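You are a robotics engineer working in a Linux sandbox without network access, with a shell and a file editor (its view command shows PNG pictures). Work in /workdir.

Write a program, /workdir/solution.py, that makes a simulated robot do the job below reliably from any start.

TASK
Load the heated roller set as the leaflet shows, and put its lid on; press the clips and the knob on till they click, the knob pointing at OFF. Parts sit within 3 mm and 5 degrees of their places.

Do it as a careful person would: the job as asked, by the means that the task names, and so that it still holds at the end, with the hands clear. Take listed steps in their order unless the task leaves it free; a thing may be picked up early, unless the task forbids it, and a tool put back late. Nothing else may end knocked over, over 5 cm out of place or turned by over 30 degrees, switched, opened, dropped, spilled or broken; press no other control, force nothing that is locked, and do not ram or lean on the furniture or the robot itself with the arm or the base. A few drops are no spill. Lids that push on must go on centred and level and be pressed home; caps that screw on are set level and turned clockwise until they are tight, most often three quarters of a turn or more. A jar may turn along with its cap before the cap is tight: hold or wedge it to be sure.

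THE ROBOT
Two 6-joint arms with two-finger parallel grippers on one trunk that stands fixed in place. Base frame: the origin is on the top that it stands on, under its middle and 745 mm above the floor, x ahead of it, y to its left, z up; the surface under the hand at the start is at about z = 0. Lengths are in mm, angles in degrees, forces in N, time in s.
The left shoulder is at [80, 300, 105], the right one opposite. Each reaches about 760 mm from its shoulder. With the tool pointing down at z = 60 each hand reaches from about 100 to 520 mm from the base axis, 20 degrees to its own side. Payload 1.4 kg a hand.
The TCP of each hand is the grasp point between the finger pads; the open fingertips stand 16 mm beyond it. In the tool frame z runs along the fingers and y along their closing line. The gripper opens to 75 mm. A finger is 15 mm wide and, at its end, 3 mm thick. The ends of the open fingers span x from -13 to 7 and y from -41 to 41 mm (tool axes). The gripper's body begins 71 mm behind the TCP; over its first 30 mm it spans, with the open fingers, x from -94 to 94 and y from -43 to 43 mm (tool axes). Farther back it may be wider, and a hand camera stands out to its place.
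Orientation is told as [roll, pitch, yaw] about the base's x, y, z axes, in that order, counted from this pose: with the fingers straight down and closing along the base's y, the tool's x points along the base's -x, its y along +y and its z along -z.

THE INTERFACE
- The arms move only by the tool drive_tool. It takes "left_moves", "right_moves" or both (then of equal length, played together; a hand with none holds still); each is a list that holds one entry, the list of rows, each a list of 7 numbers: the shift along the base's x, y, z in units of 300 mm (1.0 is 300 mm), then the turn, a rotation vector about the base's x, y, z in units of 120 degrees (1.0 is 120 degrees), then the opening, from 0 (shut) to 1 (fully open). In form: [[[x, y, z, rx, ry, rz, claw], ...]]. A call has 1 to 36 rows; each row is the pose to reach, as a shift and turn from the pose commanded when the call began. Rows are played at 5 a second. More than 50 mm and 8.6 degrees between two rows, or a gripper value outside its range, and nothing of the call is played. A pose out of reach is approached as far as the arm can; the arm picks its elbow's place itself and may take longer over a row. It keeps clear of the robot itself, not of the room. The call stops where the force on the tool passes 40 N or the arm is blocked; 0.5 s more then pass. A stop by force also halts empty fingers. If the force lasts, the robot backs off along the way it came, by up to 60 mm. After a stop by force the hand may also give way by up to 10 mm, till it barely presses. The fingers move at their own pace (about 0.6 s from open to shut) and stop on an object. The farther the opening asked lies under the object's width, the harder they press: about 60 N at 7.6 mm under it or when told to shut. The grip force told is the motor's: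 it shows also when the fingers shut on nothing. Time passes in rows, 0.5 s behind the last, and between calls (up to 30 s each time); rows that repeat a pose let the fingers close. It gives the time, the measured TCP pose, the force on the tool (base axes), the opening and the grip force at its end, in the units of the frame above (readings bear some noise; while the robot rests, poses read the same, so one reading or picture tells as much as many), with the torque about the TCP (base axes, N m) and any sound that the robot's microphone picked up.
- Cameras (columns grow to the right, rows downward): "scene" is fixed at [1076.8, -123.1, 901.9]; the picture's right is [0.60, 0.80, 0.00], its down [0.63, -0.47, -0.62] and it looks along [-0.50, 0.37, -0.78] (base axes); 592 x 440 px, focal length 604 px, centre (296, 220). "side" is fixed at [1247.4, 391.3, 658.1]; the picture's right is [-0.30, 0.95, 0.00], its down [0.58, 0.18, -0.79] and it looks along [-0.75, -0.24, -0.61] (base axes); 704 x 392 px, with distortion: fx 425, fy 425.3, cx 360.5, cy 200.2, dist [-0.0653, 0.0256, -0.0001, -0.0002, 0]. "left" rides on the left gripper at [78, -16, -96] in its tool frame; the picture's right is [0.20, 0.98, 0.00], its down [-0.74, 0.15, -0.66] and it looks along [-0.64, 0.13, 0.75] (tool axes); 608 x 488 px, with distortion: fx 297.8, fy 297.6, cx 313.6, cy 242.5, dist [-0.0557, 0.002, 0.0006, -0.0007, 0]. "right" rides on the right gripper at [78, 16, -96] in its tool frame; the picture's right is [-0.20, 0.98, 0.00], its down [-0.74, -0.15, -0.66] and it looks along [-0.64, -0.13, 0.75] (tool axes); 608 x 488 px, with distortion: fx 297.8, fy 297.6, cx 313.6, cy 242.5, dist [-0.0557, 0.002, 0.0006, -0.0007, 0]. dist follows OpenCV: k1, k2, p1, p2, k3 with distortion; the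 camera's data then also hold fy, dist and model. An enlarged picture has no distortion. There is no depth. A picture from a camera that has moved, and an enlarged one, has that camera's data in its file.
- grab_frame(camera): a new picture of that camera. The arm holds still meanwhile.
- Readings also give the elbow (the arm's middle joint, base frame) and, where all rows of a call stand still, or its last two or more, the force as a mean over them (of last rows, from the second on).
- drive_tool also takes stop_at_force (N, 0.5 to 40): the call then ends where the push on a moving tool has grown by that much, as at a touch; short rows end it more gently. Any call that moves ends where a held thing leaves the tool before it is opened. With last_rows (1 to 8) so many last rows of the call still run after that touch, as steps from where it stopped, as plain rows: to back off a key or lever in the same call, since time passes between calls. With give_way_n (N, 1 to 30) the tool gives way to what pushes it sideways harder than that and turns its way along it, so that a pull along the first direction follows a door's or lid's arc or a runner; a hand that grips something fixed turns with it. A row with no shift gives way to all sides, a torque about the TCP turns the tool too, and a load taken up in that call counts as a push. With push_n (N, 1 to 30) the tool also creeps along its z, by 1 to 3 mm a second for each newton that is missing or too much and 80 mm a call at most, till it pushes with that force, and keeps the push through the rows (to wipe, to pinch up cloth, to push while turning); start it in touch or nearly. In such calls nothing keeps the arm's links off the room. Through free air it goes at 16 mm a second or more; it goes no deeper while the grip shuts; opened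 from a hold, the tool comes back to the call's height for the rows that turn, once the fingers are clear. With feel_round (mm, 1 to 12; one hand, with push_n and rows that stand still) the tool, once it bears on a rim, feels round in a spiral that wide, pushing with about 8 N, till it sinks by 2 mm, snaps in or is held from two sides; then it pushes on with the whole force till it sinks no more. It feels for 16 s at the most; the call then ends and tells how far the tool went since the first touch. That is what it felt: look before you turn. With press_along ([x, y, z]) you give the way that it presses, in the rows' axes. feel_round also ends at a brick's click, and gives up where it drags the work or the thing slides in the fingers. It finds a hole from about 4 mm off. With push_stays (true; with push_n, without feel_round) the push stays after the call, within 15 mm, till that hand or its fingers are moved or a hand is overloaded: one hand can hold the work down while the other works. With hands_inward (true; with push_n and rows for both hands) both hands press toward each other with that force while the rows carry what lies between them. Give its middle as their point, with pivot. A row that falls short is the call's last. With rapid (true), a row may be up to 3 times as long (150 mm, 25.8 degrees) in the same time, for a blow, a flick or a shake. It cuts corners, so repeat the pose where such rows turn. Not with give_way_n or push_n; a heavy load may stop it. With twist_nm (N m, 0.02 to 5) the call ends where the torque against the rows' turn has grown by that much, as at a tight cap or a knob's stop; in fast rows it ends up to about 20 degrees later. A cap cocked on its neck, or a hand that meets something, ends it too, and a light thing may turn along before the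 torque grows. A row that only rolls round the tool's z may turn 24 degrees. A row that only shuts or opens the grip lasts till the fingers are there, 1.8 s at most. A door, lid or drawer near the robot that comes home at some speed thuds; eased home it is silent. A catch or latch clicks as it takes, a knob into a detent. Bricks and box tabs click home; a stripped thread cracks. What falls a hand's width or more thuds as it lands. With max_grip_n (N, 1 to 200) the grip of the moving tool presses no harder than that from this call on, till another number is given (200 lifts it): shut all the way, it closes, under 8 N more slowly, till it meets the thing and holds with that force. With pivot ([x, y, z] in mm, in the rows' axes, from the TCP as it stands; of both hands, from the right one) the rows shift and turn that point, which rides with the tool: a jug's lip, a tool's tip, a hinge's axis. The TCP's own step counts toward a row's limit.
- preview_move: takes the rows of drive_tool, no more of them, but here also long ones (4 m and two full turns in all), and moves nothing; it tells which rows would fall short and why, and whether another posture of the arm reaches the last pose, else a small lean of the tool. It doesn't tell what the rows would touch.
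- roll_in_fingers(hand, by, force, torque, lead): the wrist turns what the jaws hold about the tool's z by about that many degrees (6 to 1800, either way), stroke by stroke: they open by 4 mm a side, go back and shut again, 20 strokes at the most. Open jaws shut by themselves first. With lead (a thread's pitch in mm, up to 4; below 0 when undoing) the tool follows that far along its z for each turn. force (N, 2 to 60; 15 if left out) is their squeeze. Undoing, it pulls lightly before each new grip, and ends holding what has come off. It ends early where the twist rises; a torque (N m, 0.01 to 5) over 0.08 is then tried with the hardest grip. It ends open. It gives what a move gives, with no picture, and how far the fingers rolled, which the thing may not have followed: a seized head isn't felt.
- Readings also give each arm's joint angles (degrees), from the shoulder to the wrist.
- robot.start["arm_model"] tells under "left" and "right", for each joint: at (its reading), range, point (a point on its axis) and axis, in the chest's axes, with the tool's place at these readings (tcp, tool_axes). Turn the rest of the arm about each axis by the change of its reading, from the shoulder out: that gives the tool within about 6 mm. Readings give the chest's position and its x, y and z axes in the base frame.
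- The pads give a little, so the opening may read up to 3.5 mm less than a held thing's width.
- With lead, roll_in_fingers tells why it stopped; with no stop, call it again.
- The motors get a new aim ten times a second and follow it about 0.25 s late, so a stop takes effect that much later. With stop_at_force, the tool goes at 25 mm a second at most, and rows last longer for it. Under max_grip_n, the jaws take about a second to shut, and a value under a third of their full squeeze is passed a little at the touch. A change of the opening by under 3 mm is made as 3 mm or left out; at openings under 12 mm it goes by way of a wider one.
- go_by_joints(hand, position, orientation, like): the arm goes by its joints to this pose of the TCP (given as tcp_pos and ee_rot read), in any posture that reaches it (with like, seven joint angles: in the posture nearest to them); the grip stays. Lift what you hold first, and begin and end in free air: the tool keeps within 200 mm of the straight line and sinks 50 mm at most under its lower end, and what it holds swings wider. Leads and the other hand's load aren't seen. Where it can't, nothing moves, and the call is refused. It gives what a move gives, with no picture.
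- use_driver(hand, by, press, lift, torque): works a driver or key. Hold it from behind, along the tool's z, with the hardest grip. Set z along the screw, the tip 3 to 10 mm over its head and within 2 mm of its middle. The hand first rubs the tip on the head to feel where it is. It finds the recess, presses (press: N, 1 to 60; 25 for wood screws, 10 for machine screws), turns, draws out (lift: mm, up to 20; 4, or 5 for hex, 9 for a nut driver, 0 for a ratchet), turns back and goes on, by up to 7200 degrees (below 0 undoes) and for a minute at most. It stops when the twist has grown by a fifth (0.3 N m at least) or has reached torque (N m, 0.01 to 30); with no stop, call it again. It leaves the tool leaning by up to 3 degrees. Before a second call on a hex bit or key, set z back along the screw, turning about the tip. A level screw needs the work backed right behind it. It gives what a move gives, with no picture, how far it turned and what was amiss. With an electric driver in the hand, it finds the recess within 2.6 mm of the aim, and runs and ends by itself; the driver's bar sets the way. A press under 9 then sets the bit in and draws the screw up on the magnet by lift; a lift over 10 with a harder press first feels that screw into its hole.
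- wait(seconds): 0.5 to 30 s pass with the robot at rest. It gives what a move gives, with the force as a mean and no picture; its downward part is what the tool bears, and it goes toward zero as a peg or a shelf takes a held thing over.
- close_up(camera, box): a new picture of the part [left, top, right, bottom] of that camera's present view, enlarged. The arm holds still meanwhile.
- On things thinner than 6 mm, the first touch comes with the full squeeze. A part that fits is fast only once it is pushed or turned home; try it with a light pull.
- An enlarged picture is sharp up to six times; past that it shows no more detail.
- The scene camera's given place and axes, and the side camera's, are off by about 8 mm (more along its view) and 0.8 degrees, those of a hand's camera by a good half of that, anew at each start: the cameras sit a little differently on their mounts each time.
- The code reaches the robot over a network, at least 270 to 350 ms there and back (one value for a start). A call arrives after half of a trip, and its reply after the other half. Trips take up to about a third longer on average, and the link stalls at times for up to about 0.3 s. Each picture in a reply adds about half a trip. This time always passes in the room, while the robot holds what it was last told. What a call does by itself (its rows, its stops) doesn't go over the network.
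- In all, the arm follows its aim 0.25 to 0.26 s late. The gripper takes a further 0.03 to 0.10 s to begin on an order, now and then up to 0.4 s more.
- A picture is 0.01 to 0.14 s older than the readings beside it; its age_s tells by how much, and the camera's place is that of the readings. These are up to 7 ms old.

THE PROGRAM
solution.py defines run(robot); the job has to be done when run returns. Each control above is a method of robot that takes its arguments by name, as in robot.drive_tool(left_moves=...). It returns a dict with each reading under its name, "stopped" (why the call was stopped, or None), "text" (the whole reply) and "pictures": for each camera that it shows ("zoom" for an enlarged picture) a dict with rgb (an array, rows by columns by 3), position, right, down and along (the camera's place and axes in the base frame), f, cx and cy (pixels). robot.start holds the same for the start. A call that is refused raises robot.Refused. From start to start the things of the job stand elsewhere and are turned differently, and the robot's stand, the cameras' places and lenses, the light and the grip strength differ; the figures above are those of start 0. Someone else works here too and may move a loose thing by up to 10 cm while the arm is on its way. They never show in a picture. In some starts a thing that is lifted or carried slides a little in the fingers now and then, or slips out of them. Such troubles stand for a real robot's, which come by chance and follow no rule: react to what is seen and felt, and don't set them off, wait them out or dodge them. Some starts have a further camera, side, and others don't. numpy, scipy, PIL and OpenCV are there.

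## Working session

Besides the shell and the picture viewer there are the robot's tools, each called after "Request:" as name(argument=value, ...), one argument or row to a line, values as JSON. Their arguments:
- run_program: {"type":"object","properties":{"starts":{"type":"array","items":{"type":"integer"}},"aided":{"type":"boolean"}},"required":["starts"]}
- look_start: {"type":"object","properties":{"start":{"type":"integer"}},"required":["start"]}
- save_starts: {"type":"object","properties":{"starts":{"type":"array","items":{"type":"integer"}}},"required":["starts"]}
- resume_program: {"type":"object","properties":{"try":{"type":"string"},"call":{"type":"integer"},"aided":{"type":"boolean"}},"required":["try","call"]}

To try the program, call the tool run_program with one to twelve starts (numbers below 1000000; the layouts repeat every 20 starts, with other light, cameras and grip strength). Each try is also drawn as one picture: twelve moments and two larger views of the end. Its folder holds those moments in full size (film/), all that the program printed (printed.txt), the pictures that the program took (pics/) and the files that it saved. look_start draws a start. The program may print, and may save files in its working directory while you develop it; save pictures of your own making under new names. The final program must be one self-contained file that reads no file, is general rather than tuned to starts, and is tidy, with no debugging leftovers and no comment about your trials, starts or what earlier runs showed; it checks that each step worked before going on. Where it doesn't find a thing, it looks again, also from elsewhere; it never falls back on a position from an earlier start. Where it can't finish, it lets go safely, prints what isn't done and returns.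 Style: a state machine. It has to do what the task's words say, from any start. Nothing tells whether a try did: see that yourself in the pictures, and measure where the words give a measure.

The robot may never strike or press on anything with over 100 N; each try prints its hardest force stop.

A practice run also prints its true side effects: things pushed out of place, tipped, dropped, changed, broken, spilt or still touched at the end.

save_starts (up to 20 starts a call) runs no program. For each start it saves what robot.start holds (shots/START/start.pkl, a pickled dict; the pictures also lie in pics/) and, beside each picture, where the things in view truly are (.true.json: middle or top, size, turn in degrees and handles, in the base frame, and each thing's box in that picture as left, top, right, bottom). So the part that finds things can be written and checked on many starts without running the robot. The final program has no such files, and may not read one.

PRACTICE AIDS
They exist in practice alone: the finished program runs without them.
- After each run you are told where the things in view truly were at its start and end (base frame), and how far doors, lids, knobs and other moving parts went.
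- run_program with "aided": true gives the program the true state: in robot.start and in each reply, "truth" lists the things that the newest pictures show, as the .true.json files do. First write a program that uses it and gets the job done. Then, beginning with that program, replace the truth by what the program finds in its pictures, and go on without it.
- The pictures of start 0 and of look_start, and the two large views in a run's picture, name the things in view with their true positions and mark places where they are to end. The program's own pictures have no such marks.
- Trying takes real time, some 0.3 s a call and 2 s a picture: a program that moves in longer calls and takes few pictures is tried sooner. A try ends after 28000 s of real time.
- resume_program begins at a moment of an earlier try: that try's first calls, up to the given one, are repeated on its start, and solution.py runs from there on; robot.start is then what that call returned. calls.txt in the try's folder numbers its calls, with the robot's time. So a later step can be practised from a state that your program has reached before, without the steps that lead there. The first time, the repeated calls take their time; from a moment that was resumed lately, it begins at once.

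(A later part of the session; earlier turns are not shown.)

```bash
cd /workdir && cat src/p3_vision.py src/p4_things.py
```

```text
PURPLE, PINK, TEAL, BRIGHT, DARK, TINT, ANY = range(7)
HUES = (268, 338, 176)


def tint(rgb):
    """How much green is missing: what the clear lid does to whatever is seen through it."""
    return 3 * (rgb[..., 0] + rgb[..., 2] - 2 * rgb[..., 1]) / (rgb.sum(-1) + 30)


class View:
    """An undistorted picture of the hand camera, with the arm's state when it was taken."""

    def __init__(self, picture, q, load, width):
        self.rgb = picture["rgb"].astype(np.float32)
        self.focal = picture["f"]
        self.centre = np.array([picture["cx"], picture["cy"]]) - 0.5
        self.size = np.array(self.rgb.shape[1::-1])
        self.q, self.load, self.width = q, load, width
        self.place = self.axes = self.tool = self.free = None

    def pixels(self, points):
        local = (points - self.place) @ self.axes
        return local[..., :2] / np.maximum(local[..., 2:], 1) * self.focal + self.centre

    def rays(self, pixels):
        flat = (pixels - self.centre) / self.focal
        return np.concatenate([flat, np.ones_like(flat[..., :1])], -1) @ self.axes.T

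    @staticmethod
    def sample(image, pixels):
        if not pixels.size:
            return np.zeros(pixels.shape[:-1] + image.shape[2:])
        grid = pixels.astype(np.float32).reshape(len(pixels), -1, 2)
        values = cv2.remap(image, grid[..., 0], grid[..., 1], cv2.INTER_LINEAR)
        return values.reshape(pixels.shape[:-1] + image.shape[2:])

    def shows(self, points):
        """Which points lie in the picture and clear of the gripper."""
        return self.sample(self.free, self.pixels(points)[:, None])[:, 0] > 0.99

    def mask(self, outlines):
        """Marks the picture as free but for its margin and some convex bodies."""
        self.free = np.zeros(self.rgb.shape[:2], np.float32)
        self.free[5:-5, 5:-5] = 1
        for corners in outlines:
            hull = cv2.convexHull(np.int32(self.pixels(corners)))
            cv2.fillConvexPoly(self.free, hull, 0)
            cv2.polylines(self.free, [hull], True, 0, int(3 + self.focal / 60))

    @cached_property
    def colours(self):
        """How much each pixel looks purple, pink and teal, from 0 to 1."""
        rgb = cv2.GaussianBlur(self.rgb, (0, 0), 1.2)
        coarse = rgb[::6, ::6].reshape(-1, 3)
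        grey = (coarse.min(1) > 0.72 * coarse.max(1)) & (abs(coarse.mean(1) - 150) < 95)
        cast = np.median(coarse[grey] / coarse[grey].mean(1)[:, None], 0) if grey.any() else 1
        hue, chroma, value = cv2.split(cv2.cvtColor(np.float32(rgb / cast), cv2.COLOR_RGB2HSV))
        vivid = np.clip((chroma * value / (value + 12) - 0.14) / 0.14, 0, 1)
        return np.dstack([vivid * np.clip((32 - abs(wrap(hue - middle))) / 12, 0, 1)
                          for middle in HUES])

    @cached_property
    def traits(self):
        """One picture for each kind of edge, higher on the edge's inner side."""
        light = 2 * np.log(cv2.GaussianBlur(self.rgb.max(2), (0, 0), 0.8) + 10)
        return [*cv2.split(self.colours), light, -light - 3 * self.colours.max(2),
                2.5 * tint(cv2.GaussianBlur(self.rgb, (0, 0), 1.2))]

    def normals(self, edges):
        """The edges' outward normals in the picture."""
        at = self.pixels(edges[:, :3])
        along, outward = (self.pixels(edges[:, :3] + 0.1 * edges[:, k:k + 3]) - at for k in (3, 6))
        normal = along[:, ::-1] * [-1, 1] / (norm(along)[:, None] + 1e-12)
        return normal * np.where((normal * outward).sum(1) < 0, -1, 1)[:, None]

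    def votes(self, edges, shifts, gap):
        """How well the edges show when moved by each shift, judged a gap to either side."""
        edges = edges[edges[:, 9] != ANY]
        at = self.pixels(edges[:, :3] + shifts[:, None])
        depth = max((edges[:, :3].mean(0) - self.place) @ self.axes[:, 2], 40)
        across = self.normals(edges) * max(1.5, gap * self.focal / depth)
        drop = np.zeros(at.shape[:2])
        for kind in np.unique(edges[:, 9]).astype(int):
            these = edges[:, 9] == kind
            drop[:, these] = (self.sample(self.traits[kind], at[:, these] - across[these])
                              - self.sample(self.traits[kind], at[:, these] + across[these]))
        return (np.clip(drop, -0.5, 1) * self.sample(self.free, at)).mean(1)

    def measure(self, edges, reach):
        """Looks for each edge across its predicted place.

        Gives the edges' normals in the picture, where each was found, and whether it was.
        """
        at, normal = self.pixels(edges[:, :3]), self.normals(edges)
        along = normal[:, ::-1] * [-1, 1]
        far = int(np.ceil(reach))
        steps = np.arange(-far - 3, far + 4)
        line = at[:, None] + steps[:, None] * normal[:, None]
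        profile = sum(self.sample(self.rgb, line + k * along[:, None]) for k in (-1, 0, 1)) / 3
        red, green, blue = np.moveaxis(profile, -1, 0)
        total = red + green + blue + 30
        light = 0.7 * np.log(total)
        traits = np.stack([3 * (blue - green) / total, 2 * (red - green) / total,
                           2.4 * (green - red) / total, light, -light, tint(profile)], -1)
        drops = traits[:, 2:-4] - traits[:, 4:-2]
        drops = np.dstack([drops, norm(drops[..., :4])])
        each = np.arange(len(edges))
        drops = drops[each, :, edges[:, 9].astype(int)]
        share = abs(steps[3:-3]) / (reach + 0.5)
        best = (drops * (1 - 0.5 * share ** 2) * (share < 1)).argmax(1)
        window = profile[each[:, None], best[:, None] + np.arange(7)]
        inner, outer = window[:, :2].mean(1), window[:, 5:].mean(1)
        contrast = (inner - outer)[:, None]
        mix = ((window - outer[:, None]) * contrast).sum(-1) / ((contrast ** 2).sum(-1) + 1e-6)
        offset = best - far + np.clip(np.clip(mix[:, 1:6], -0.2, 1.2).sum(1) - 2.5, -1.5, 1.5)
        return normal, at + offset[:, None] * normal, drops[each, best] > 0.06


class Sighting:
    """Where a view shows some edges of a thing, looked for within a reach of pixels."""

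    def __init__(self, view, thing, edges, reach, slack=0.15):
        normals, found, strong = view.measure(edges, reach)
        self.view, self.thing, self.reach, self.sought = view, thing, reach, len(edges)
        self.points = thing.local(edges[strong, :3])
        self.normals, self.found = normals[strong], found[strong]
        self.slack = np.broadcast_to(slack, len(edges))[strong]

    def misses(self, pivot):
        """How many pixels each edge is off now, and how that changes as the thing shifts,
        and turns about a pivot. Also the edges' robust weights; many count as fewer.
        """
        view, points = self.view, self.thing.world(self.points)
        local = (points - view.place) @ view.axes
        slope = np.c_[self.normals, -(self.normals * local[:, :2]).sum(1) / local[:, 2]]
        gradient = (slope * view.focal / local[:, 2:]) @ view.axes.T
        miss = ((view.pixels(points) - self.found) * self.normals).sum(1)
        noise = np.hypot(max(0.4, self.reach / 5), self.slack * norm(gradient))
        weights = 1 / (noise ** 2 + miss ** 2) / max(1, len(miss) / 80)
        return miss, np.c_[gradient, np.radians(np.cross(points - pivot, gradient))], weights


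def edge_rows(points, along, outward, kind):
    """Edge samples, one a row: point, direction, outward normal, kind of contrast."""
    return np.c_[points, points * 0 + along, points * 0 + outward, np.full(len(points), kind)]


def circle(middle, radius, count, kind):
    outward = turn(2, np.arange(count) * 360 / count)[..., 0]
    return edge_rows(middle + radius * outward, np.cross(Z, outward), outward, kind)


def segment(start, end, outward, count, kind):
    start, end = np.array(start, float), np.array(end, float)
    points = np.linspace(start, end, 2 * count + 1)[1::2]
    return edge_rows(points, (end - start) / norm(end - start), outward, kind)


def rim(middle, radius, count, kind, eye, facing):
    """The part of a cylinder's top (facing 1) or bottom (-1) rim that outlines it."""
    edges = circle(middle, radius, count, kind)
    side_seen = ((eye - edges[:, :3]) * edges[:, 6:9]).sum(1) > 0
    edges[:, 8] = facing
    return edges[side_seen != ((eye[2] - middle[2]) * facing > 0)]


def outline(corners, spacing, kind, eye):
    """The outline of a convex body, given by points on it, as seen from the eye."""
    sight = np.clip(eye, corners.min(0), corners.max(0)) - eye + 1e-6
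    local = (corners - eye) @ np.linalg.svd(sight[None])[2].T
    flat = local[:, 1:] / np.maximum(abs(local[:, :1]), 1)
    loop = corners[cv2.convexHull(np.float32(flat), returnPoints=False)[:, 0]]
    sides = np.roll(loop, -1, axis=0) - loop
    lengths = norm(sides)
    ends = np.cumsum(lengths)
    marks = np.arange(spacing / 2, ends[-1], spacing)
    index = np.searchsorted(ends, marks)
    along = sides[index] / lengths[index, None]
    points = loop[index] + along * (marks - (ends - lengths)[index])[:, None]
    outward = np.cross(points - eye, along)
    outward *= (np.sign(((points - corners.mean(0)) * outward).sum(1)) / norm(outward))[:, None]
    return edge_rows(points, along, outward, kind)


def rounded(core, levels):
    """Points on a body whose level sections are a rectangle, grown by a radius at each height."""
    ways = turn(2, np.arange(7.5, 360, 15))[..., 0]
    return np.vstack([np.sign(ways) * [*core, 0] + radius * ways + z * Z for z, radius in levels])


def prism(profile, half, spacing, kind, eye):
    """Where an anticlockwise profile in x and z, drawn out along y, turns away from the eye."""
    corners = np.insert(np.array(profile, float), 1, 0, axis=1)
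    sides = np.roll(corners, -1, axis=0) - corners
    normals = np.cross(Y, sides) / norm(sides)[:, None]
    seen = ((eye - corners) * normals).sum(1) > 0
    edges = []
    for i, (corner, side, normal) in enumerate(zip(corners, sides, normals)):
        if seen[i] != seen[i - 1]:
            edges.append(segment(corner - half * Y, corner + half * Y, normal + normals[i - 1],
                                 int(2 * half / spacing), kind))
        for end in (-1, 1):
            if norm(side) > spacing and seen[i] != (eye[1] * end > half):
                start = corner + end * half * Y
                edges.append(segment(start, start + side, normal + end * Y,
                                     int(norm(side) / spacing), kind))
    return np.vstack(edges)


def flanks(foot, radius, height, count, kind, eye):
    """The two outlines of an upright cylinder, as seen from the eye."""
    sight = (eye - foot)[:2]
    half = np.degrees(np.arccos(min(1, radius / (norm(sight) + 1e-9))))
    sides = turn(2, bearing(sight) + np.array([half, -half]))[..., 0]
    return np.vstack([segment(foot + radius * side, foot + radius * side + height * Z,
                              side, count, kind) for side in sides])


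def box(x, y, z):
    """A solid from its spans: middle, half sizes, and whether it is round."""
    spans = np.array([x, y, z], float)
    return np.r_[spans.mean(1), np.ptp(spans, axis=1) / 2, 0]


def cylinder(x, y, radius, z):
    return np.array([x, y, np.mean(z), radius, radius, np.ptp(z) / 2, 1])


def distances(points, solids):
    """Signed distance from points to the nearest of some solids."""
    offset = abs(points[..., None, :] - solids[:, :3])
    is_round = solids[:, 6] > 0
    offset[..., is_round, 0] = norm(offset[..., is_round, :2])
    offset[..., is_round, 1] = -1e3
    offset -= solids[:, 3:6]
    return (norm(np.maximum(offset, 0)) + np.minimum(offset.max(-1), 0)).min(-1)


def shaded(points, eye, solids, grow):
    """Which points have one of the solids, grown by some mm, between them and the eye."""
    half = np.maximum(solids[:, 3:6] + grow, 0.05)
    start, way = points[:, None] - solids[:, :3], (eye - points)[:, None] + 1e-9
    faces = np.stack([(-half - start) / way, (half - start) / way])
    a, b = (way[..., :2] ** 2).sum(-1), (start * way)[..., :2].sum(-1)
    root = np.sqrt(np.maximum(b * b - a * ((start[..., :2] ** 2).sum(-1) - half[:, 0] ** 2), 0))
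    is_round = solids[:, 6] > 0
    enter = np.maximum(faces.min(0).max(-1), np.where(is_round, (-b - root) / a, 0))
    leave = np.minimum(faces.max(0).min(-1), np.where(is_round, (root - b) / a, 1))
    return (np.minimum(leave, 1) > np.maximum(enter, 0)).any(1)


MAT = 9.0


class Pose:
    """A place and axes, or a batch of them."""

    def __init__(self, place=0 * Z, axes=np.eye(3)):
        self.place, self.axes = np.array(place, float), np.array(axes, float)

    def local(self, points):
        return (points - self.place) @ self.axes

    def world(self, points):
        return self.place + (self.axes @ np.asarray(points, float)[..., None])[..., 0]

    def __matmul__(self, other):
        return Pose(self.world(other.place), self.axes @ other.axes)

    def __add__(self, shift):
        return Pose(self.place + shift, self.axes)

    def __getitem__(self, index):
        return Pose(self.place[index], self.axes[index])

    def inverse(self):
        return Pose(-self.place @ self.axes, self.axes.T)

    def move_to(self, pose):
        self.place, self.axes = pose.place.copy(), pose.axes.copy()


class Thing(Pose):
    """A rigid thing: its pose, its solids and the edges by which it is seen."""

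    colour = None

    def __init__(self, solids):
        super().__init__()
        self.solids = np.array(solids)
        self.carrier = self.hold = None

    def edges(self, eye):
        """The edges seen from an eye, all in the thing's own axes."""
        raise NotImplementedError

    def attach(self, carrier):
        """From now on the thing moves with the carrier, or with nothing."""
        self.carrier, self.hold = carrier, carrier and carrier.inverse() @ self

    def world_edges(self, view):
        edges = self.edges(self.local(view.place))
        edges[:, :9] = (edges[:, :9].reshape(-1, 3, 3) @ self.axes.T).reshape(-1, 9)
        edges[:, :3] += self.place
        return edges

    def seen_edges(self, view, things):
        edges = self.world_edges(view)
        return edges[self.in_sight(edges[:, :3], view, things)]

    def in_sight(self, points, view, things):
        seen = view.shows(points)
        for other in things:
            if other is not self and other.colour != TINT and seen.any():
                seen[seen] = ~shaded(other.local(points[seen]), other.local(view.place),
                                     other.solids, 0.8)
        return seen

    def distances(self, points):
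        return distances(self.local(points), self.solids)

    @cached_property
    def bounds(self):
        """The lowest and the highest corner of a box round the solids."""
        middles, halves = self.solids[:, :3], self.solids[:, 3:6]
        return np.array([(middles - halves).min(0), (middles + halves).max(0)])

    @cached_property
    def skin(self):
        """Points spread over the solids' surfaces."""
        points = []
        for solid in self.solids:
            counts = np.clip(solid[3:6] // 6 + 2, 3, 9).astype(int)
            grid = np.array(list(product(*(np.linspace(-1, 1, count) for count in counts))))
            grid = grid[abs(grid).max(1) == 1]
            if solid[6]:
                grid[:, :2] /= np.maximum(norm(grid[:, :2]), 1)[:, None]
            points.append(solid[:3] + grid * solid[3:6])
        return np.vstack(points)


class Heater(Thing):
    """Its origin is on the table under its middle; x runs from the rail to the far posts."""

    DECK, POST_TOP = 51.2, 96.0
    POSTS = np.array([[[-40 + 52 * i, 52 * (size - 1), 51.2] for i in range(4)]
                      for size in range(3)])
    POST_RADII, RING_RADII = (8, 6.5, 5), (19.9, 17, 13.9)
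    SLOTS = np.array([[-118, y, 51.2] for y in (-72, -38, -4, 30)])
    SPINDLE, LID_SEAT = np.array([-118, 72, 52.5]), np.array([38, 0, 51.2])

    def __init__(self):
        super().__init__(
            [box((-155, 155), (-95, 95), (MAT, 51)), cylinder(*self.SPINDLE[:2], 3, (51, 64)),
             box((-120.5, -115.5), (-89, 47), (51, 69))]
            + [box((-126, -110), (y - 3.5, y + 3.5), (51, 72)) for y in range(-89, 48, 34)]
            + [box((x - 1, x + 1), (-86, 86), (51, 57.5)) for x in (-73, 149)]
            + [box((-74, 150), (y - 1, y + 1), (51, 57.5)) for y in (-85.3, 85.3)]
            + [cylinder(x, y, self.POST_RADII[size], (51, self.POST_TOP - 1))
               for size in range(3) for x, y, _ in self.POSTS[size]])

    def edges(self, eye):
        edges = [rim(self.SPINDLE, 8, 16, DARK, eye, 1),
                 rim(self.SPINDLE - 1.3 * Z, 8, 16, DARK, eye, -1)]
        for size, row in enumerate(self.POSTS):
            radius = self.POST_RADII[size]
            for post in row:
                edges += [circle(post, self.RING_RADII[size], 24, size),
                          flanks(post + 8 * Z, radius, 33, 4, ANY, eye)]
        edges = np.vstack(edges)
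        near = norm(eye - edges[:, :3]) < min(450, 5 * (eye[2] - self.DECK))
        return edges[near & ~shaded(edges[:, :3], eye, self.solids, -0.5)]


class Part(Thing):
    """A loose thing that goes on the heater; its origin is the middle of its foot.

    SYMMETRY: the turn that leaves it alike. TWIST: how far it may turn in the fingers.
    GRASP, LEANS, SPINS: where the TCP takes it, and from which ways.
    HOVER, ENTRY: the heights over its seat at which it is clear, and meets what guides it.
    STOPS: the heights between those two at which the way down is checked.
    DEPTHS: the heights over its seat between which it is taken down to be let go.
    ENGAGED: the height under which its seat keeps it upright.
    RELEASE: how far the fingers then open. LEVER: the mm that a degree of turn counts for.
    """

    colour, weight = DARK, 0.0
    SYMMETRY, TWIST, LEVER, CLICKS = 360, 0.8, 0.35, False
    RANGE, CELL, TURN_STEP, STOPS = 420, 4, 30, ()
    RESTING = np.array([5, 5, 1, 0.4, 0.4, 10])

    @property
    def middle(self):
        return self.world(self.bounds.mean(0))

    def grasps(self):
        """Tool poses in the part's axes, by lean and spin, with those two angles."""
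        leans, spins = np.meshgrid(self.LEANS, self.SPINS, indexing="ij")
        return Pose(turn(2, spins) @ self.GRASP, hand_axes(spins, leans)), leans, spins

    def stands_out(self, edges, view, things):
        """Which edges are in sight and not seen against a part of the same colour."""
        seen = self.in_sight(edges[:, :3], view, things)
        beyond = edges[:, :3] + 2 * (edges[:, :3] - view.place)
        for other in things:
            if other is not self and other.colour == self.colour:
                seen &= ~shaded(other.local(edges[:, :3]), other.local(beyond), other.solids, 1.5)
        return seen

    def fit(self, views, things, spread=None, frame=np.eye(3), reach=5.0):
        """Moves the part to where its edges show in some views, if they do.

        The spread tells how far it may be off along and about the frame's axes.
        Gives the share of the edges in sight that fit, and how well it is in sight.
        """
        before, middle = self + 0, self.middle
        basis = np.kron(np.eye(2), frame) * (self.RESTING if spread is None else spread)
        state, fitting, in_sight = np.zeros(6), 0, 0
        for share in (1, 0.5, 0.25, 0):
            sightings, fitting, in_sight = [], 0, 0
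            for view in views:
                edges = self.world_edges(view)
                seen = self.stands_out(edges, view, things)
                limit = max(share * reach * view.focal / max(norm(middle - view.place), 40), 2.5)
                sightings.append(Sighting(view, self, edges[seen], limit))
                in_sight += seen.sum() / np.clip(len(edges), 30, 60)
            sought = sum(sighting.sought for sighting in sightings)
            if sought < 12 or sum(len(sighting.points) for sighting in sightings) < 8:
                break
            for _ in range(3):
                miss, twists, weights = map(np.concatenate, zip(
                    *(sighting.misses(middle) for sighting in sightings)))
                rows = twists @ basis
                state = np.linalg.solve(np.eye(6) + rows.T * weights @ rows,
                                        rows.T * weights @ (rows @ state - miss))
                shift, swing = np.split(basis @ state, 2)
                self.place = middle + shift + spin(swing) @ (before.place - middle)
                self.axes = spin(swing) @ before.axes
            fitting = (abs(miss) < 0.7 + 0.4 * norm(twists[:, :3])).sum() / sought
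        if fitting < 0.55 or state @ state > 25:
            self.move_to(before)
            return min(fitting, 0.5), in_sight
        return fitting, in_sight

    def hunt(self, view, middle, half, cell, step):
        """Sets the part on its best-showing pose in a square of places; gives its score."""
        span = np.arange(-half, half + 0.01, cell)
        shifts = np.array(list(product(span, span, [0])))
        swings = wrap(np.arange(0, self.SYMMETRY, step), self.SYMMETRY)
        best = (-1, None)
        for heading in bearing(self.axes[:, 0]) + swings:
            self.move_to(Pose(middle, turn(2, heading)))
            scores = view.votes(self.world_edges(view), shifts, 0.8 * cell)
            if scores.max() > best[0]:
                best = (scores.max(), self + shifts[scores.argmax()])
        self.move_to(best[1])
        return best[0]

    def refine(self, view, middle):
        """Hunts more finely, close to a place."""
        cell = 0.375 * self.CELL
        return self.hunt(view, middle, 3 * cell, cell, min(self.TURN_STEP, 30) / 2.5)


class Roller(Part):
    SYMMETRY, HEIGHT = 10, 62.0
    GRASP, LEANS, SPINS = np.array([0, 0, 52]), range(20, 73, 4), range(0, 360, 10)
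    HOVER, ENTRY, ENGAGED, DEPTHS, RELEASE = 54, 45, 39, (16, 30), 10

    def __init__(self, size):
        self.colour, self.radius = size, 16.5 - 3 * size
        self.width = 2 * self.radius
        self.name = ("large", "medium", "small")[size] + " roller"
        super().__init__([cylinder(0, 0, self.radius, (0, self.HEIGHT))])

    def edges(self, eye):
        top = self.HEIGHT * Z
        edges = [rim(top, self.radius, 24, self.colour, eye, 1),
                 flanks(9 * Z, self.radius - 1.2, 42, 9, self.colour, eye)]
        if not isinstance(self.carrier, Heater):
            edges.append(rim(0 * Z, self.radius, 24, self.colour, eye, -1))
        if eye[2] - self.HEIGHT > 0.35 * norm(eye[:2]):
            edges.append(circle(top, 3.1, 8, BRIGHT))
        return np.vstack(edges)


class Clip(Part):
    """Its jaws face each other along x; the slot between them runs along y."""

    name, width = "clip", 24.0
    SYMMETRY, CLICKS = 180, True
    GRASP, LEANS, SPINS = np.array([-4, 0, 33]), range(16, 61, 4), (0, 180)
    HOVER, ENTRY, ENGAGED, DEPTHS, RELEASE = 30, 21, 14.3, (6, 12), 3
    PRESS = Pose([-3, 0, 40], hand_axes(0, 13))
    JAW = [(3.2, 17.5), (3.2, 4), (5, 0), (10.4, 0), (10.4, 9), (8.5, 17), (8.25, 36), (6, 36),
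           (2, 22.4)]
    PROFILE = np.vstack([JAW, np.flip(JAW, 0) * [-1, 1]])
    SECTION = cv2.fillPoly(np.zeros((400, 400), np.uint8), [np.int32(4 * PROFILE + [200, 128])], 1)

    def __init__(self):
        super().__init__([box((-10, 10), (-12, 12), (0, 14)),
                          box((-8.4, 8.4), (-12, 12), (14, 36))])

    def edges(self, eye):
        """The edges beside which the eye sees past the clip."""
        edges = prism(self.PROFILE, 12, 2.2, DARK, eye)
        across = np.cross(edges[:, :3] - eye, edges[:, 3:6])
        across *= (np.sign((across * edges[:, 6:9]).sum(1)) / (norm(across) + 1e-9))[:, None]
        sights = edges[:, :3] + 1.5 * across - eye
        shares = 1 + np.arange(-40, 41, 1.5) / norm(sights)[:, None]
        x, y, z = np.moveaxis(eye + shares[..., None] * sights[:, None], -1, 0)
        inside = self.SECTION[tuple(np.int32(np.clip([4 * z + 128, 4 * x + 200], 0, 399)))]
        return edges[~(inside * (abs(y) < 12)).any(1)]


class Knob(Part):
    """Its pointer lies along x."""

    name, width = "knob", 26.5
    HEIGHT, RADIUS, TWIST, CLICKS, TURN_STEP = 17.1, 13.6, 4, True, 360
    GRASP, LEANS, SPINS = np.array([-2, 0, 20]), (12, 16), range(0, 360, 10)
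    HOVER, ENTRY, ENGAGED, DEPTHS, RELEASE = 21, 11.5, 8.5, (1, 1), 8
    PRESS = Pose([-2, 0, 20], hand_axes(0, 13))

    def __init__(self):
        super().__init__([cylinder(0, 0, self.RADIUS, (0, self.HEIGHT))])

    def edges(self, eye):
        top = self.HEIGHT * Z
        return np.vstack(
            [rim(top, self.RADIUS - 0.6, 28, DARK, eye, 1),
             rim(0 * Z, self.RADIUS - 0.35, 28, DARK, eye, -1),
             flanks(Z, self.RADIUS, self.HEIGHT - 2, 4, DARK, eye),
             segment(top + [1.3, -1, 0], top + [1.3, 1, 0], -X, 2, BRIGHT)]
            + [segment(top + [2, 1.3 * side, 0], top + [12, 1.3 * side, 0], side * Y, 8, BRIGHT)
               for side in (-1, 1)])


class Lid(Part):
    """A clear box, long along x, with a handle of a stem and a head on its top."""

    name, width, colour, weight = "lid", 26.5, TINT, 1.5
    SYMMETRY, TWIST, LEVER, CELL, TURN_STEP = 180, 1.5, 1.6, 8, 6
    GRASP, LEANS, SPINS = np.array([0, 0, 94]), range(36, 49, 4), range(0, 360, 5)
    HOVER, STOPS, ENTRY, DEPTHS, RELEASE = 76, (48, 17), 7.5, (-2, -2), 16
    TOP, HEAD, RANGE, RESTING = 72.0, 96.0, 560, np.array([6, 6, 2, 0.7, 0.7, 4])
    BODY_SHAPE = rounded((97.6, 71.1), [(0, 9.4), (65.8, 9.4), (68.9, 8.6), (71.2, 6.3), (72, 3.2)])
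    HEAD_SHAPE = rounded((0, 0), [(87.5, 11), (90.5, 13.6), (94.5, 13.6), (96, 12)])

    def __init__(self):
        super().__init__([box((-107, 107), (-81, 81), (0, self.TOP)),
                          cylinder(0, 0, 11, (self.TOP, 90)), cylinder(0, 0, 14, (90, self.HEAD))])

    @cached_property
    def skin(self):
        """The box is open below."""
        points = super().skin
        return points[(abs(points) > [100, 75, 70]).any(1)]

    def edges(self, eye):
        head = outline(self.HEAD_SHAPE, 2.5, TINT, eye)
        pieces = [outline(self.BODY_SHAPE, 8, TINT, eye), head[head[:, 8] > -0.5],
                  flanks((self.TOP + 3) * Z, 10.4, 11, 6, TINT, eye)]
        hiding = self.solids[1:], self.solids[:1], self.solids[::2]
        return np.vstack([edges[~shaded(edges[:, :3], eye, solids, 0.3)]
                          for edges, solids in zip(pieces, hiding)])
```

```bash
cd /workdir && cat src/p5_calibration.py src/p6_pilot.py
```

```text
class Calibration:
    """A Kalman filter for how the true hand, its camera and the heater lie to the readings.

    Each joint is off by a constant, bends under its load and has play. The camera sits
    askew on its mount, the stand sags, and a small rest of error drifts as the arm travels.
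    """

    OFFSET, FLEX, PLAY, MOUNT, DRIFT = (slice(k, k + 6) for k in range(0, 30, 6))
    STAND, HEATER = slice(30, 33), slice(33, 36)
    PLAY_TORQUE = np.repeat([0.5, 0.2], 3)
    DRIFT_SIZE = np.repeat([0.45, 0.07], 3)

    def __init__(self, kin, start, heater):
        self.kin, self.heater = kin, heater
        model, picture = start["arm_model"]["left"], start["pictures"]["left"]
        tool_axes = np.array(model["tool_axes"])
        self.mount_place = tool_axes @ (picture["position"] - np.array(start["left_tcp_pos"]))
        self.mount_axes = tool_axes @ self.camera_axes(picture)
        self.x = np.r_[np.zeros(6), 0.025, 0.04, 0.025, 0.23, 0.33, 0.15,
                       0.17, 0.03, 0, 0.1, 0.2, 0.14, np.zeros(12), 0.1, -0.7, -3, 0, 0, 0]
        self.cov = np.diag(np.r_[0.1, 0.6, 0.8, 2.8, 2.8, 2.8, 0.03, 0.02, 0.02, 0.05, 0.08, 0.05,
                                 np.full(6, 0.05), 3, 3, 3, 0.4, 0.4, 0.4, self.DRIFT_SIZE,
                                 0.3, 0.4, 7, 50, 50, 5] ** 2)
        along_view = np.r_[9 * self.mount_axes[:, 2], 0, 0, 0]
        self.cov[self.MOUNT, self.MOUNT] += np.outer(along_view, along_view)
        self.last_q = None

    @staticmethod
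    def camera_axes(picture):
        return np.array([picture["right"], picture["down"], picture["along"]], float).T

    def reported_tool(self, picture):
        """The tool pose that the robot read when it took a picture."""
        axes = self.camera_axes(picture) @ self.mount_axes.T
        return np.array(picture["position"]) - axes @ self.mount_place, axes

    def joint_error(self, load):
        return (self.x[self.OFFSET] + self.x[self.FLEX] * load
                + self.x[self.PLAY] * np.tanh(load / self.PLAY_TORQUE))

    def stand(self):
        """The turn and shift from the arm's own frame to the world."""
        lean_x, lean_y, height = self.x[self.STAND]
        axes = spin([lean_x, lean_y, 0])
        return axes, self.kin.base - axes @ self.kin.base + height * Z

    def tool(self, q, load=None):
        """The true tool pose at joint readings; without a load the arm is taken as at ease."""
        load = self.kin.weight(q) if load is None else load
        place, axes = self.kin.pose(q + self.joint_error(load))
        lean, shift = self.stand()
        drift = self.x[self.DRIFT]
        return Pose(place @ lean.T + shift + drift[:3], spin(drift[3:]) @ lean @ axes)

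    def solve(self, pose):
        """The joint readings for true tool poses, and by how much each is out of reach."""
        lean, shift = self.stand()
        drift = self.x[self.DRIFT]
        true, short = self.kin.solve((pose.place - shift - drift[:3]) @ lean,
                                     (spin(drift[3:]) @ lean).T @ pose.axes, margin=4)
        q = true - self.joint_error(self.kin.weight(true))
        kept = np.clip(q, *(self.kin.limits + [2, -2]).T)
        return kept, short + abs(q - kept).max(-1)

    def camera(self, tool):
        mount = self.x[self.MOUNT]
        return tool @ Pose(self.mount_place + mount[:3], spin(mount[3:]) @ self.mount_axes)

    def place_view(self, view):
        view.tool = self.tool(view.q, view.load)
        camera = self.camera(view.tool)
        view.place, view.axes = camera.place, camera.axes
        x, y, heading = self.x[self.HEATER]
        self.heater.place, self.heater.axes = np.array([x, y, 0]), turn(2, heading)

    def travel(self, q):
        """Lets the drift fade and renew itself with the way gone since the last picture."""
        if self.last_q is not None:
            keep = np.ones(len(self.x))
            keep[self.DRIFT] = np.exp(-0.1 - norm(q - self.last_q) / 15)
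            self.x, self.cov = self.x * keep, self.cov * np.outer(keep, keep)
            self.cov[self.DRIFT, self.DRIFT] += np.diag((1 - keep[self.DRIFT] ** 2)
                                                        * self.DRIFT_SIZE ** 2)
        self.doubt_heater(0.1)
        self.last_q = q

    def shift_heater(self, shift):
        self.x[self.HEATER][:2] += shift[:2]
        self.heater.place = self.heater.place + shift * [1, 1, 0]
        self.doubt_heater(4)

    def doubt_heater(self, mm):
        self.cov[self.HEATER, self.HEATER] += np.diag([1, 1, 0.1]) * mm ** 2

    def motion(self, view):
        """How the state moves the camera against the heater: its shift, then its turn."""
        def about(axis, point):
            return np.r_[np.radians(np.cross(axis, view.place - point)), axis]

        joints = self.kin.jacobian(view.q + self.joint_error(view.load), view.place)
        rest = [*np.eye(6)[:3], *(about(axis, view.tool.place) for axis in (X, Y, Z)),
                about(X, self.kin.base), about(Y, self.kin.base), np.eye(6)[2],
                *-np.eye(6)[:2], -about(Z, self.heater.place)]
        return np.hstack([joints, joints * view.load,
                          joints * np.tanh(view.load / self.PLAY_TORQUE),
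                          np.kron(np.eye(2), view.tool.axes), np.transpose(rest)])

    def update(self, view, things, start=None, widest=12):
        """Fits the state to the heater's edges; tells whether they fit."""
        before, doubt = self.x.copy(), np.linalg.inv(self.cov)
        self.x = before.copy() if start is None else start.copy()
        self.place_view(view)
        cov, fitting = self.cov, 0
        for limit in (widest, 6, 3, 2):
            edges, slack = landmarks(self.heater, view, things)
            used = (edges[:, 9] != ANY) | (limit < 4)
            sighting = Sighting(view, self.heater, edges[used], limit, slack[used])
            if sighting.sought < 20 or len(sighting.points) < 15:
                break
            for _ in range(3):
                miss, twists, weights = sighting.misses(view.place)
                rows = -twists @ self.motion(view)
                cov = np.linalg.inv(doubt + rows.T * weights @ rows)
                self.x = before + cov @ rows.T * weights @ (rows @ (self.x - before) - miss)
                self.place_view(view)
            close = abs(miss) < 1 + 1.3 * sighting.slack * norm(twists[:, :3])
            fitting = close.sum() / sighting.sought * (limit == 2)
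        change = self.x - before
        view.report = (len(edges), round(fitting, 2), round(change @ doubt @ change, 1))
        if fitting < 0.5 or change @ doubt @ change > 25:
            self.x = before
            self.place_view(view)
            return False
        self.cov = cov
        return True


def landmarks(heater, view, things):
    """The edges in sight of the heater and its rollers, and how many mm each may be off."""
    rollers = [thing for thing in things if isinstance(thing, Roller) and thing.carrier is heater]
    for roller in rollers:
        roller.move_to(heater @ roller.hold)
    edges = heater.seen_edges(view, things)
    own = len(edges)
    for roller in rollers:
        if norm(roller.middle - view.place) < roller.RANGE:
            more = roller.world_edges(view)[::2]
            edges = np.vstack([edges, more[roller.stands_out(more, view, things)]])
    return edges, np.where(np.arange(len(edges)) < own, 0.15, 0.5)


def find_heater(view, filled):
    """The heater's rough pose (x, y, heading), and how well it fits.

    It goes by the colours of the rings, and of the rollers' tops on the posts that are filled.
    """
    cell, margin, best = 4.0, 45, (-np.inf, None)
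    span = np.arange(-90, 91) * cell
    middle = view.place + 200 * view.axes[:, 2] * [1, 1, 0]
    grid = np.dstack(np.meshgrid(middle[0] + span, middle[1] + span, indexing="ij"))
    blobs = []
    for level in (Heater.DECK, Heater.DECK + Roller.HEIGHT):
        pixels = view.pixels(np.insert(grid, 2, level, axis=2))
        seen = view.sample(view.colours * view.free[..., None], pixels)
        blobs.append(np.pad(cv2.blur(seen, (7, 7)) - cv2.blur(seen, (15, 15)),
                            [(margin, margin), (margin, margin), (0, 0)]))
    middle_post = Heater.POSTS.mean((0, 1))
    for scale, heading in product((0.88, 1, 1.14), range(-180, 180, 5)):
        offsets = (Heater.POSTS - middle_post) @ turn(2, heading).T * scale / cell
        score = sum(blobs[full][i:i + len(span), j:j + len(span), size] for size in range(3)
                    for (i, j, _), full in zip(margin + np.round(offsets[size]).astype(int),
                                               filled[size])) / 12
        if score.max() > best[0]:
            spot = grid.reshape(-1, 2)[score.argmax()] - (turn(2, heading) @ middle_post)[:2]
            best = (score.max(), np.r_[spot, heading])
    return best


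def align_colours(calibration, view, things):
    """A state near the present one at which the colours lie inside the landmarks' edges."""
    edges = landmarks(calibration.heater, view, things)[0]
    edges = edges[edges[:, 9] <= TEAL]
    if len(edges) < 30:
        return None
    edges = edges[::1 + len(edges) // 150]
    levers = np.vstack([edges[:, :3] + step * edges[:, 6:9] for step in (-4, 4)]) - view.place
    sizes, signs = np.tile(edges[:, 9].astype(int), 2), np.repeat([1, -0.7], len(edges))
    motion = calibration.motion(view)
    spread = motion @ calibration.cov @ motion.T
    root = np.linalg.cholesky(spread)
    colours = cv2.GaussianBlur(view.colours * view.free[..., None], (0, 0), 2)
    random, mean, cov = np.random.default_rng(0), np.zeros(6), np.eye(6)
    for count in (900, 500, 300, 200, 200, 200, 200, 200):
        draws = random.multivariate_normal(mean, cov, count)
        twists = (draws @ root.T)[:, None]
        moved = levers - twists[..., :3] - np.cross(np.radians(twists[..., 3:]), levers)
        values = view.sample(colours, view.pixels(view.place + moved))
        values = values[:, np.arange(len(sizes)), sizes]
        kept = draws[np.argsort(0.5 * (draws ** 2).sum(1) - values @ signs)[:20]]
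        mean, cov = kept.mean(0), 1.3 * np.cov(kept.T) + 0.001 * np.eye(6)
    return calibration.x + calibration.cov @ motion.T @ np.linalg.solve(spread, root @ mean)


class Hand(Pose):
    """The gripper's shape in tool axes, and its true pose."""

    # Sections through a finger: z, least x, greatest x, thickness.
    FINGER = np.array([[16, -5, 5, 3], [11, -9, 6, 4], [6, -13, 6.5, 5.2], [-4, -22, 8, 7.7],
                       [-15, -31, 9.5, 10.5], [-28, -41, 11, 14], [-42, -52, 13, 17.5],
                       [-62, -90, 16, 23]])
    TIP = 16.0
    LENS, CAMERA = np.array([-0.64, 0.13, 0.75]), np.array([86, -17.5, -105])

    def finger(self, opening, side):
        return np.array([[[x, side * (opening / 2 + y), z] for y in (0, thickness)
                          for x in np.linspace(least, most, 4)]
                         for z, least, most, thickness in self.FINGER])

    def outlines(self, opening):
        """Convex bodies that hide the scene from the hand's camera."""
        fingers = [self.finger(opening, side) for side in (-1, 1)]
        body = np.array(list(product((-90, 18), (-62, 62), (-60, -90))))
        pieces = [finger[span] for finger in fingers for span in (slice(0, 4), slice(3, 8))]
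        return [self.world(piece.reshape(-1, 3)) for piece in pieces + [body]]

    def spheres(self, opening):
        """Middles, radii, and how much a millimetre of room counts at each."""
        fingers = np.concatenate([self.finger(opening, side) for side in (-1, 1)], 1)
        body = product(np.linspace(-90, 12, 5), np.linspace(-40, 40, 5), (-70, -100))
        cube = np.array(list(product((-11, 0, 11), repeat=3))) @ turn(1, -40).T
        stalk = np.linspace([-5, 0, -125], self.CAMERA, 7)
        groups = [(fingers[:5].reshape(-1, 3), 0, 4), (fingers[5:].reshape(-1, 3), 0, 1),
                  (list(body), 4, 1), (self.CAMERA + cube, 4, 1), (stalk, 7, 1),
                  ([[-44, 0, -125]], 32, 1), ([[-44, 0, -166]], 36, 1)]
        return np.array([[*middle, radius, worth] for middles, radius, worth in groups
                         for middle in middles])


class Pilot:
    """Moves the hand among the things in true poses, and looks at them."""

    ROOM_WANTED = 15.0
    JOINT_SETS = np.array(list(product((0, 1), repeat=6)))

    def __init__(self, robot):
        self.robot, self.arm, self.hand, self.heater = robot, Arm(robot), Hand(), Heater()
        self.kin = self.arm.kin
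        self.calibration = Calibration(self.kin, robot.start, self.heater)
        self.bench = Thing([box((-500, 1500), (-900, 900), (-100, MAT)),
                            box((-200, 75), (-300, 300), (0, 110)), cylinder(0, 0, 55, (0, 900)),
                            cylinder(*self.kin.base[:2], 76, (0, 150))])
        self.leaflet = Thing([box((-185, 260), (-400, -120), (0, 110)),
                              box((-185, 260), (-400, -160), (110, 350))])
        self.leaflet.attach(self.heater)
        self.things = []
        self.sync()

    @property
    def held(self):
        return [thing for thing in self.things if thing.carrier is self.hand]

    def sync(self):
        """Brings the hand and all that is carried up to date."""
        self.hand.move_to(self.calibration.tool(self.arm.q, self.arm.load()))
        for thing in self.things + [self.leaflet]:
            if thing.carrier:
                thing.move_to(thing.carrier @ thing.hold)

    def picture(self, point=None, half=0):
        """The whole view of the hand's camera, or so many mm round a point, enlarged."""
        lens = self.robot.start["pictures"]["left"]
        size = np.array(lens["rgb"].shape[1::-1])
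        middle = span = size / 2
        if half:
            x, y, depth = self.calibration.camera(self.hand).local(point)
            span = span * np.clip(lens["f"] * half / depth / span[1], 0.2, 1)
            middle = np.array([lens["cx"], lens["cy"]]) + lens["f"] * np.array([x, y]) / depth
            middle = np.clip(middle, span, size - span)
        frame = np.r_[middle - span, middle + span].astype(int).tolist()
        picture = self.robot.close_up(camera="left", box=frame)["pictures"]["zoom"]
        self.arm.q = self.arm.sharpen(self.arm.q, *self.calibration.reported_tool(picture), 0.05)
        view = View(picture, self.arm.q, self.arm.load(), self.arm.width)
        self.calibration.travel(view.q)
        self.place_view(view)
        return view

    def place_view(self, view):
        self.calibration.place_view(view)
        self.sync()
        view.mask(self.hand.outlines(view.width))

    def look(self):
        """Takes a picture and, where it shows the heater, corrects the calibration by it."""
        view, calibration = self.picture(), self.calibration
        view.heater_due = len(landmarks(self.heater, view, self.things)[0]) > 70
        view.heater_seen = calibration.update(view, self.things, widest=8)
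        if view.heater_due and not view.heater_seen:
            view.heater_seen = self.refit(view, 4, farthest=10)
        self.place_view(view)
        return view

    def refit(self, view, doubt, farthest=np.inf):
        """Fits the heater anew, as if it might have shifted by some mm; tells whether it fits."""
        calibration = self.calibration
        state, cov, before = calibration.x.copy(), calibration.cov.copy(), self.heater.place
        calibration.doubt_heater(doubt)
        fits = calibration.update(view, self.things, align_colours(calibration, view, self.things))
        fits = fits and norm(self.heater.place - before) < farthest
        if not fits:
            calibration.x, calibration.cov = state, cov
        self.place_view(view)
        return fits

    def shape(self, q, opening, loaded):
        """The spheres of the hand, the forearm and, if loaded, what is held, at joint angles."""
        spheres = self.hand.spheres(opening)
        for thing in self.held if loaded else []:
            skin = thing.hold.world(thing.skin)
            spheres = np.vstack([spheres, np.c_[skin, np.tile([0, 1.5], (len(skin), 1))]])
        tool = self.calibration.tool(q)
        middles = tool.place[:, None] + spheres[:, :3] @ np.swapaxes(tool.axes, 1, 2)
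        joints, lines = self.kin.chain(q)[:2]
        motor = joints[:, 4:5] + 45 * lines[:, 4:5]
        forearm = np.linspace(joints[:, 3], joints[:, 2], 4, axis=1)
        return (np.concatenate([middles, motor, forearm], 1),
                np.r_[spheres[:, 3], 34, 42, 36, 36, 45], np.r_[spheres[:, 4], np.ones(5)])

    def room(self, q, opening=None, loaded=True):
        """How far the hand keeps from everything at each row of joint angles, 30 at the most."""
        middles, radii, worth = self.shape(q, self.arm.width if opening is None else opening, loaded)
        shoulder, elbow = np.moveaxis(self.kin.chain(q)[0][:, None, 1:3], 2, 0)
        along = ((middles - shoulder) * (elbow - shoulder)).sum(-1) / self.kin.links[0] ** 2
        gaps = norm(middles - shoulder - np.clip(along, 0, 1)[..., None] * (elbow - shoulder)) - 35
        gaps[:, -4:] = 80
        for thing in [self.bench, self.leaflet] + self.things:
            if thing.carrier is not self.hand:
                local = thing.local(middles)
                outside = np.maximum(thing.bounds[0] - local, local - thing.bounds[1]).max(-1)
                near = outside < radii + 30 / worth
                gaps[near] = np.minimum(gaps[near], distances(local[near], thing.solids))
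        return np.minimum(((gaps - radii) * worth).min(1), 30)

    def ease(self, q):
        """How comfortable postures are: nothing for a straight wrist and a bent elbow."""
        return -(0.05 * abs(q[..., 4] - 90) + 0.03 * abs(q[..., 5])
                 + 0.5 * np.maximum(0, 48 - q[..., 2]))

    def rate(self, poses, rise, opening, loaded=False):
        """Scores poses that the hand comes down to from a rise above; below 0 is no good."""
        (low, short), (high, high_short) = (self.calibration.solve(poses + up * Z)
                                            for up in (0, rise))
        fine = (np.maximum(short, high_short) < 0.1) & (np.minimum(low, high)[..., 2] > 34)
        scores = np.full(fine.shape, -100.0)
        if fine.any():
            room = np.minimum(*(self.room(q[fine], opening, loaded) for q in (low, high)))
            comfort = np.minimum(self.ease(low[fine]), self.ease(high[fine]))
            scores[fine] = np.where(room > 4, np.minimum(room, 22) + 30 + comfort, room - 5)
        return scores

    def drive(self, rows, push=0 * Z, learn=False):
        stopped = self.arm.follow(rows, push, learn)
        self.sync()
        if stopped:
            raise Interrupted(f"the arm was stopped: {stopped}")

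    def raised(self, q, level):
        """A path straight up from q, till the hand and what it holds are above a level."""
        middles, radii, _ = self.shape(q[None], self.arm.width, True)
        rise = max(0, level - (middles[0, :, 2] - radii).min())
        return self.calibration.solve(self.calibration.tool(q) + np.linspace(0, rise, 8)[:, None] * Z)[0]

    def rise(self, level, speed=14):
        self.drive(self.arm.paced(self.raised(self.arm.q, level), speed))

    def is_clear(self, path):
        """Whether a path has the room wanted, or gains it quickly from its ends."""
        room = self.room(path)
        gone = np.r_[0, np.cumsum(norm(np.diff(self.kin.pose(path)[0], axis=0)))]
        wanted = np.minimum(np.minimum(room[0] + 0.4 * gone, room[-1] + 0.4 * (gone[-1] - gone)),
                            self.ROOM_WANTED)
        return (room > wanted - 1).all()

    def travel(self, goal):
        """Goes to joint angles: up as far as needed, across, and down."""
        if not self.arm.aim_known:
            self.rise(135)
            self.arm.anchor(self.arm.q)
        home = self.calibration.solve(Pose(self.kin.base + [310, -70, 250], hand_axes(-13, 35)))[0]
        for by_home, level in product((0, 1), (0, 65, 95, 135, 175)):
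            up, down = self.raised(self.arm.q, level), self.raised(goal, level)[::-1]
            stops = [up[-1]] + [home] * by_home + [down[0]]
            across = np.vstack([np.linspace(a, b, int(abs(b - a).max() / 3) + 3)
                                for a, b in zip(stops, stops[1:])])
            upright = all(self.room(leg).min() > min(self.room(leg[[end]])[0], 5) - 2
                          for leg, end in ((up, 0), (down, -1)))
            if upright and self.is_clear(across):
                rows = [self.arm.paced(leg, speed, ease=True)
                        for leg, speed in ((up, 25), (across, 40), (down, 22))
                        if abs(leg[-1] - leg[0]).max() > 0.3]
                return self.drive(np.vstack(rows + [goal]), learn=not self.arm.payload)
        raise Interrupted("there is no clear way")

    def go(self, pose):
        self.travel(self.calibration.solve(pose)[0])

    def slide(self, pose, speed=12, push=0 * Z):
        """Goes straight to a pose."""
        now, shares = self.calibration.tool(self.arm.q), np.linspace(0, 1, 8)[:, None]
        swings = Rotation.from_rotvec(shares * spin_of(pose.axes @ now.axes.T), degrees=True)
        line = Pose(now.place + shares * (pose.place - now.place), swings.as_matrix() @ now.axes)
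        self.drive(self.arm.paced(self.calibration.solve(line)[0], speed, ease=True), push)

    def settle(self, pose, point=0 * Z, within=0.6, tries=5, lever=0.35):
        """Brings a point on the tool to its place for a pose, by as few joints as will do.

        Gives by how much it is still off.
        """
        care = np.array([1, 1, 0.35, 0.35, 0.35, lever])

        def miss(now):
            return care * np.r_[pose.world(point) - now.world(point),
                                spin_of(pose.axes @ now.axes.T)]

        for left in range(tries, -1, -1):
            off = norm(miss(self.hand)[[0, 1, 2, 5]])
            if off < within or not left:
                return off
            now = self.calibration.tool(self.arm.q)
            true = self.arm.q + self.calibration.joint_error(self.kin.weight(self.arm.q))
            moves = care[:, None] * self.kin.jacobian(true, now.world(point))
            moves = moves * self.JOINT_SETS[:, None]
            back = np.swapaxes(moves, 1, 2)
            steps = np.linalg.solve(back @ moves + 0.1 * np.eye(6), back @ miss(now)[:, None])
            scatter = norm(norm(back) * self.arm.SCATTER)
            costs = (norm(miss(now) - (moves @ steps)[..., 0]) ** 2 + 0.3 * scatter ** 2
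                     + 0.1 * norm(steps[..., 0]) ** 2)
            self.drive([self.arm.q + steps[costs[1:].argmin() + 1, :, 0]], learn=tries > 1)

    def drag(self, shift):
        """Draws what the fingers hold over the bench, pulling as hard as it takes."""
        start, way, force = self.hand + 0, shift / norm(shift), 9.0
        for _ in range(16):
            gone = (self.hand.place - start.place) @ way
            step = min(10, norm(shift) - gone)
            if step < 2.5 or force > 26:
                break
            self.slide(start + (gone + step) * way, speed=4, push=force * way)
            force += 0.3 * (gone + step - (self.hand.place - start.place) @ way)
        self.drive([self.arm.q])

    def sink(self):
        """Goes down till what is held rests on something."""
        start = self.hand + 0
        for depth in range(10, int(start.place[2]), 10):
            self.slide(start + -depth * Z, speed=6)
            if self.hand.place[2] > start.place[2] - depth + 7:
                break

    def grip(self, opening):
        self.arm.grip(opening)
        self.sync()

    def look_at(self, target, heading, lean, distance=230):
        """Looks at a point, as nearly from a heading, lean and distance as reach and room allow."""
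        changes = np.array(list(product(range(-60, 61, 15), range(-24, 41, 8), (-40, 0, 40, 90))))
        axes = hand_axes(heading + changes[:, 0], lean + changes[:, 1])
        sight = turn(1, 20) @ self.hand.LENS
        spots = self.calibration.mount_place + (distance + changes[:, 2:]) * sight
        q, short = self.calibration.solve(Pose(target - (axes @ spots[..., None])[..., 0], axes))
        order = [i for i in np.argsort(norm(changes / [20, 8, 45])) if short[i] < 0.1]
        for first in range(0, len(order), 30):
            batch = q[order[first:first + 30]]
            roomy = batch[self.room(batch) > 22]
            if len(roomy):
                self.travel(roomy[0])
                break
        return self.look()
```

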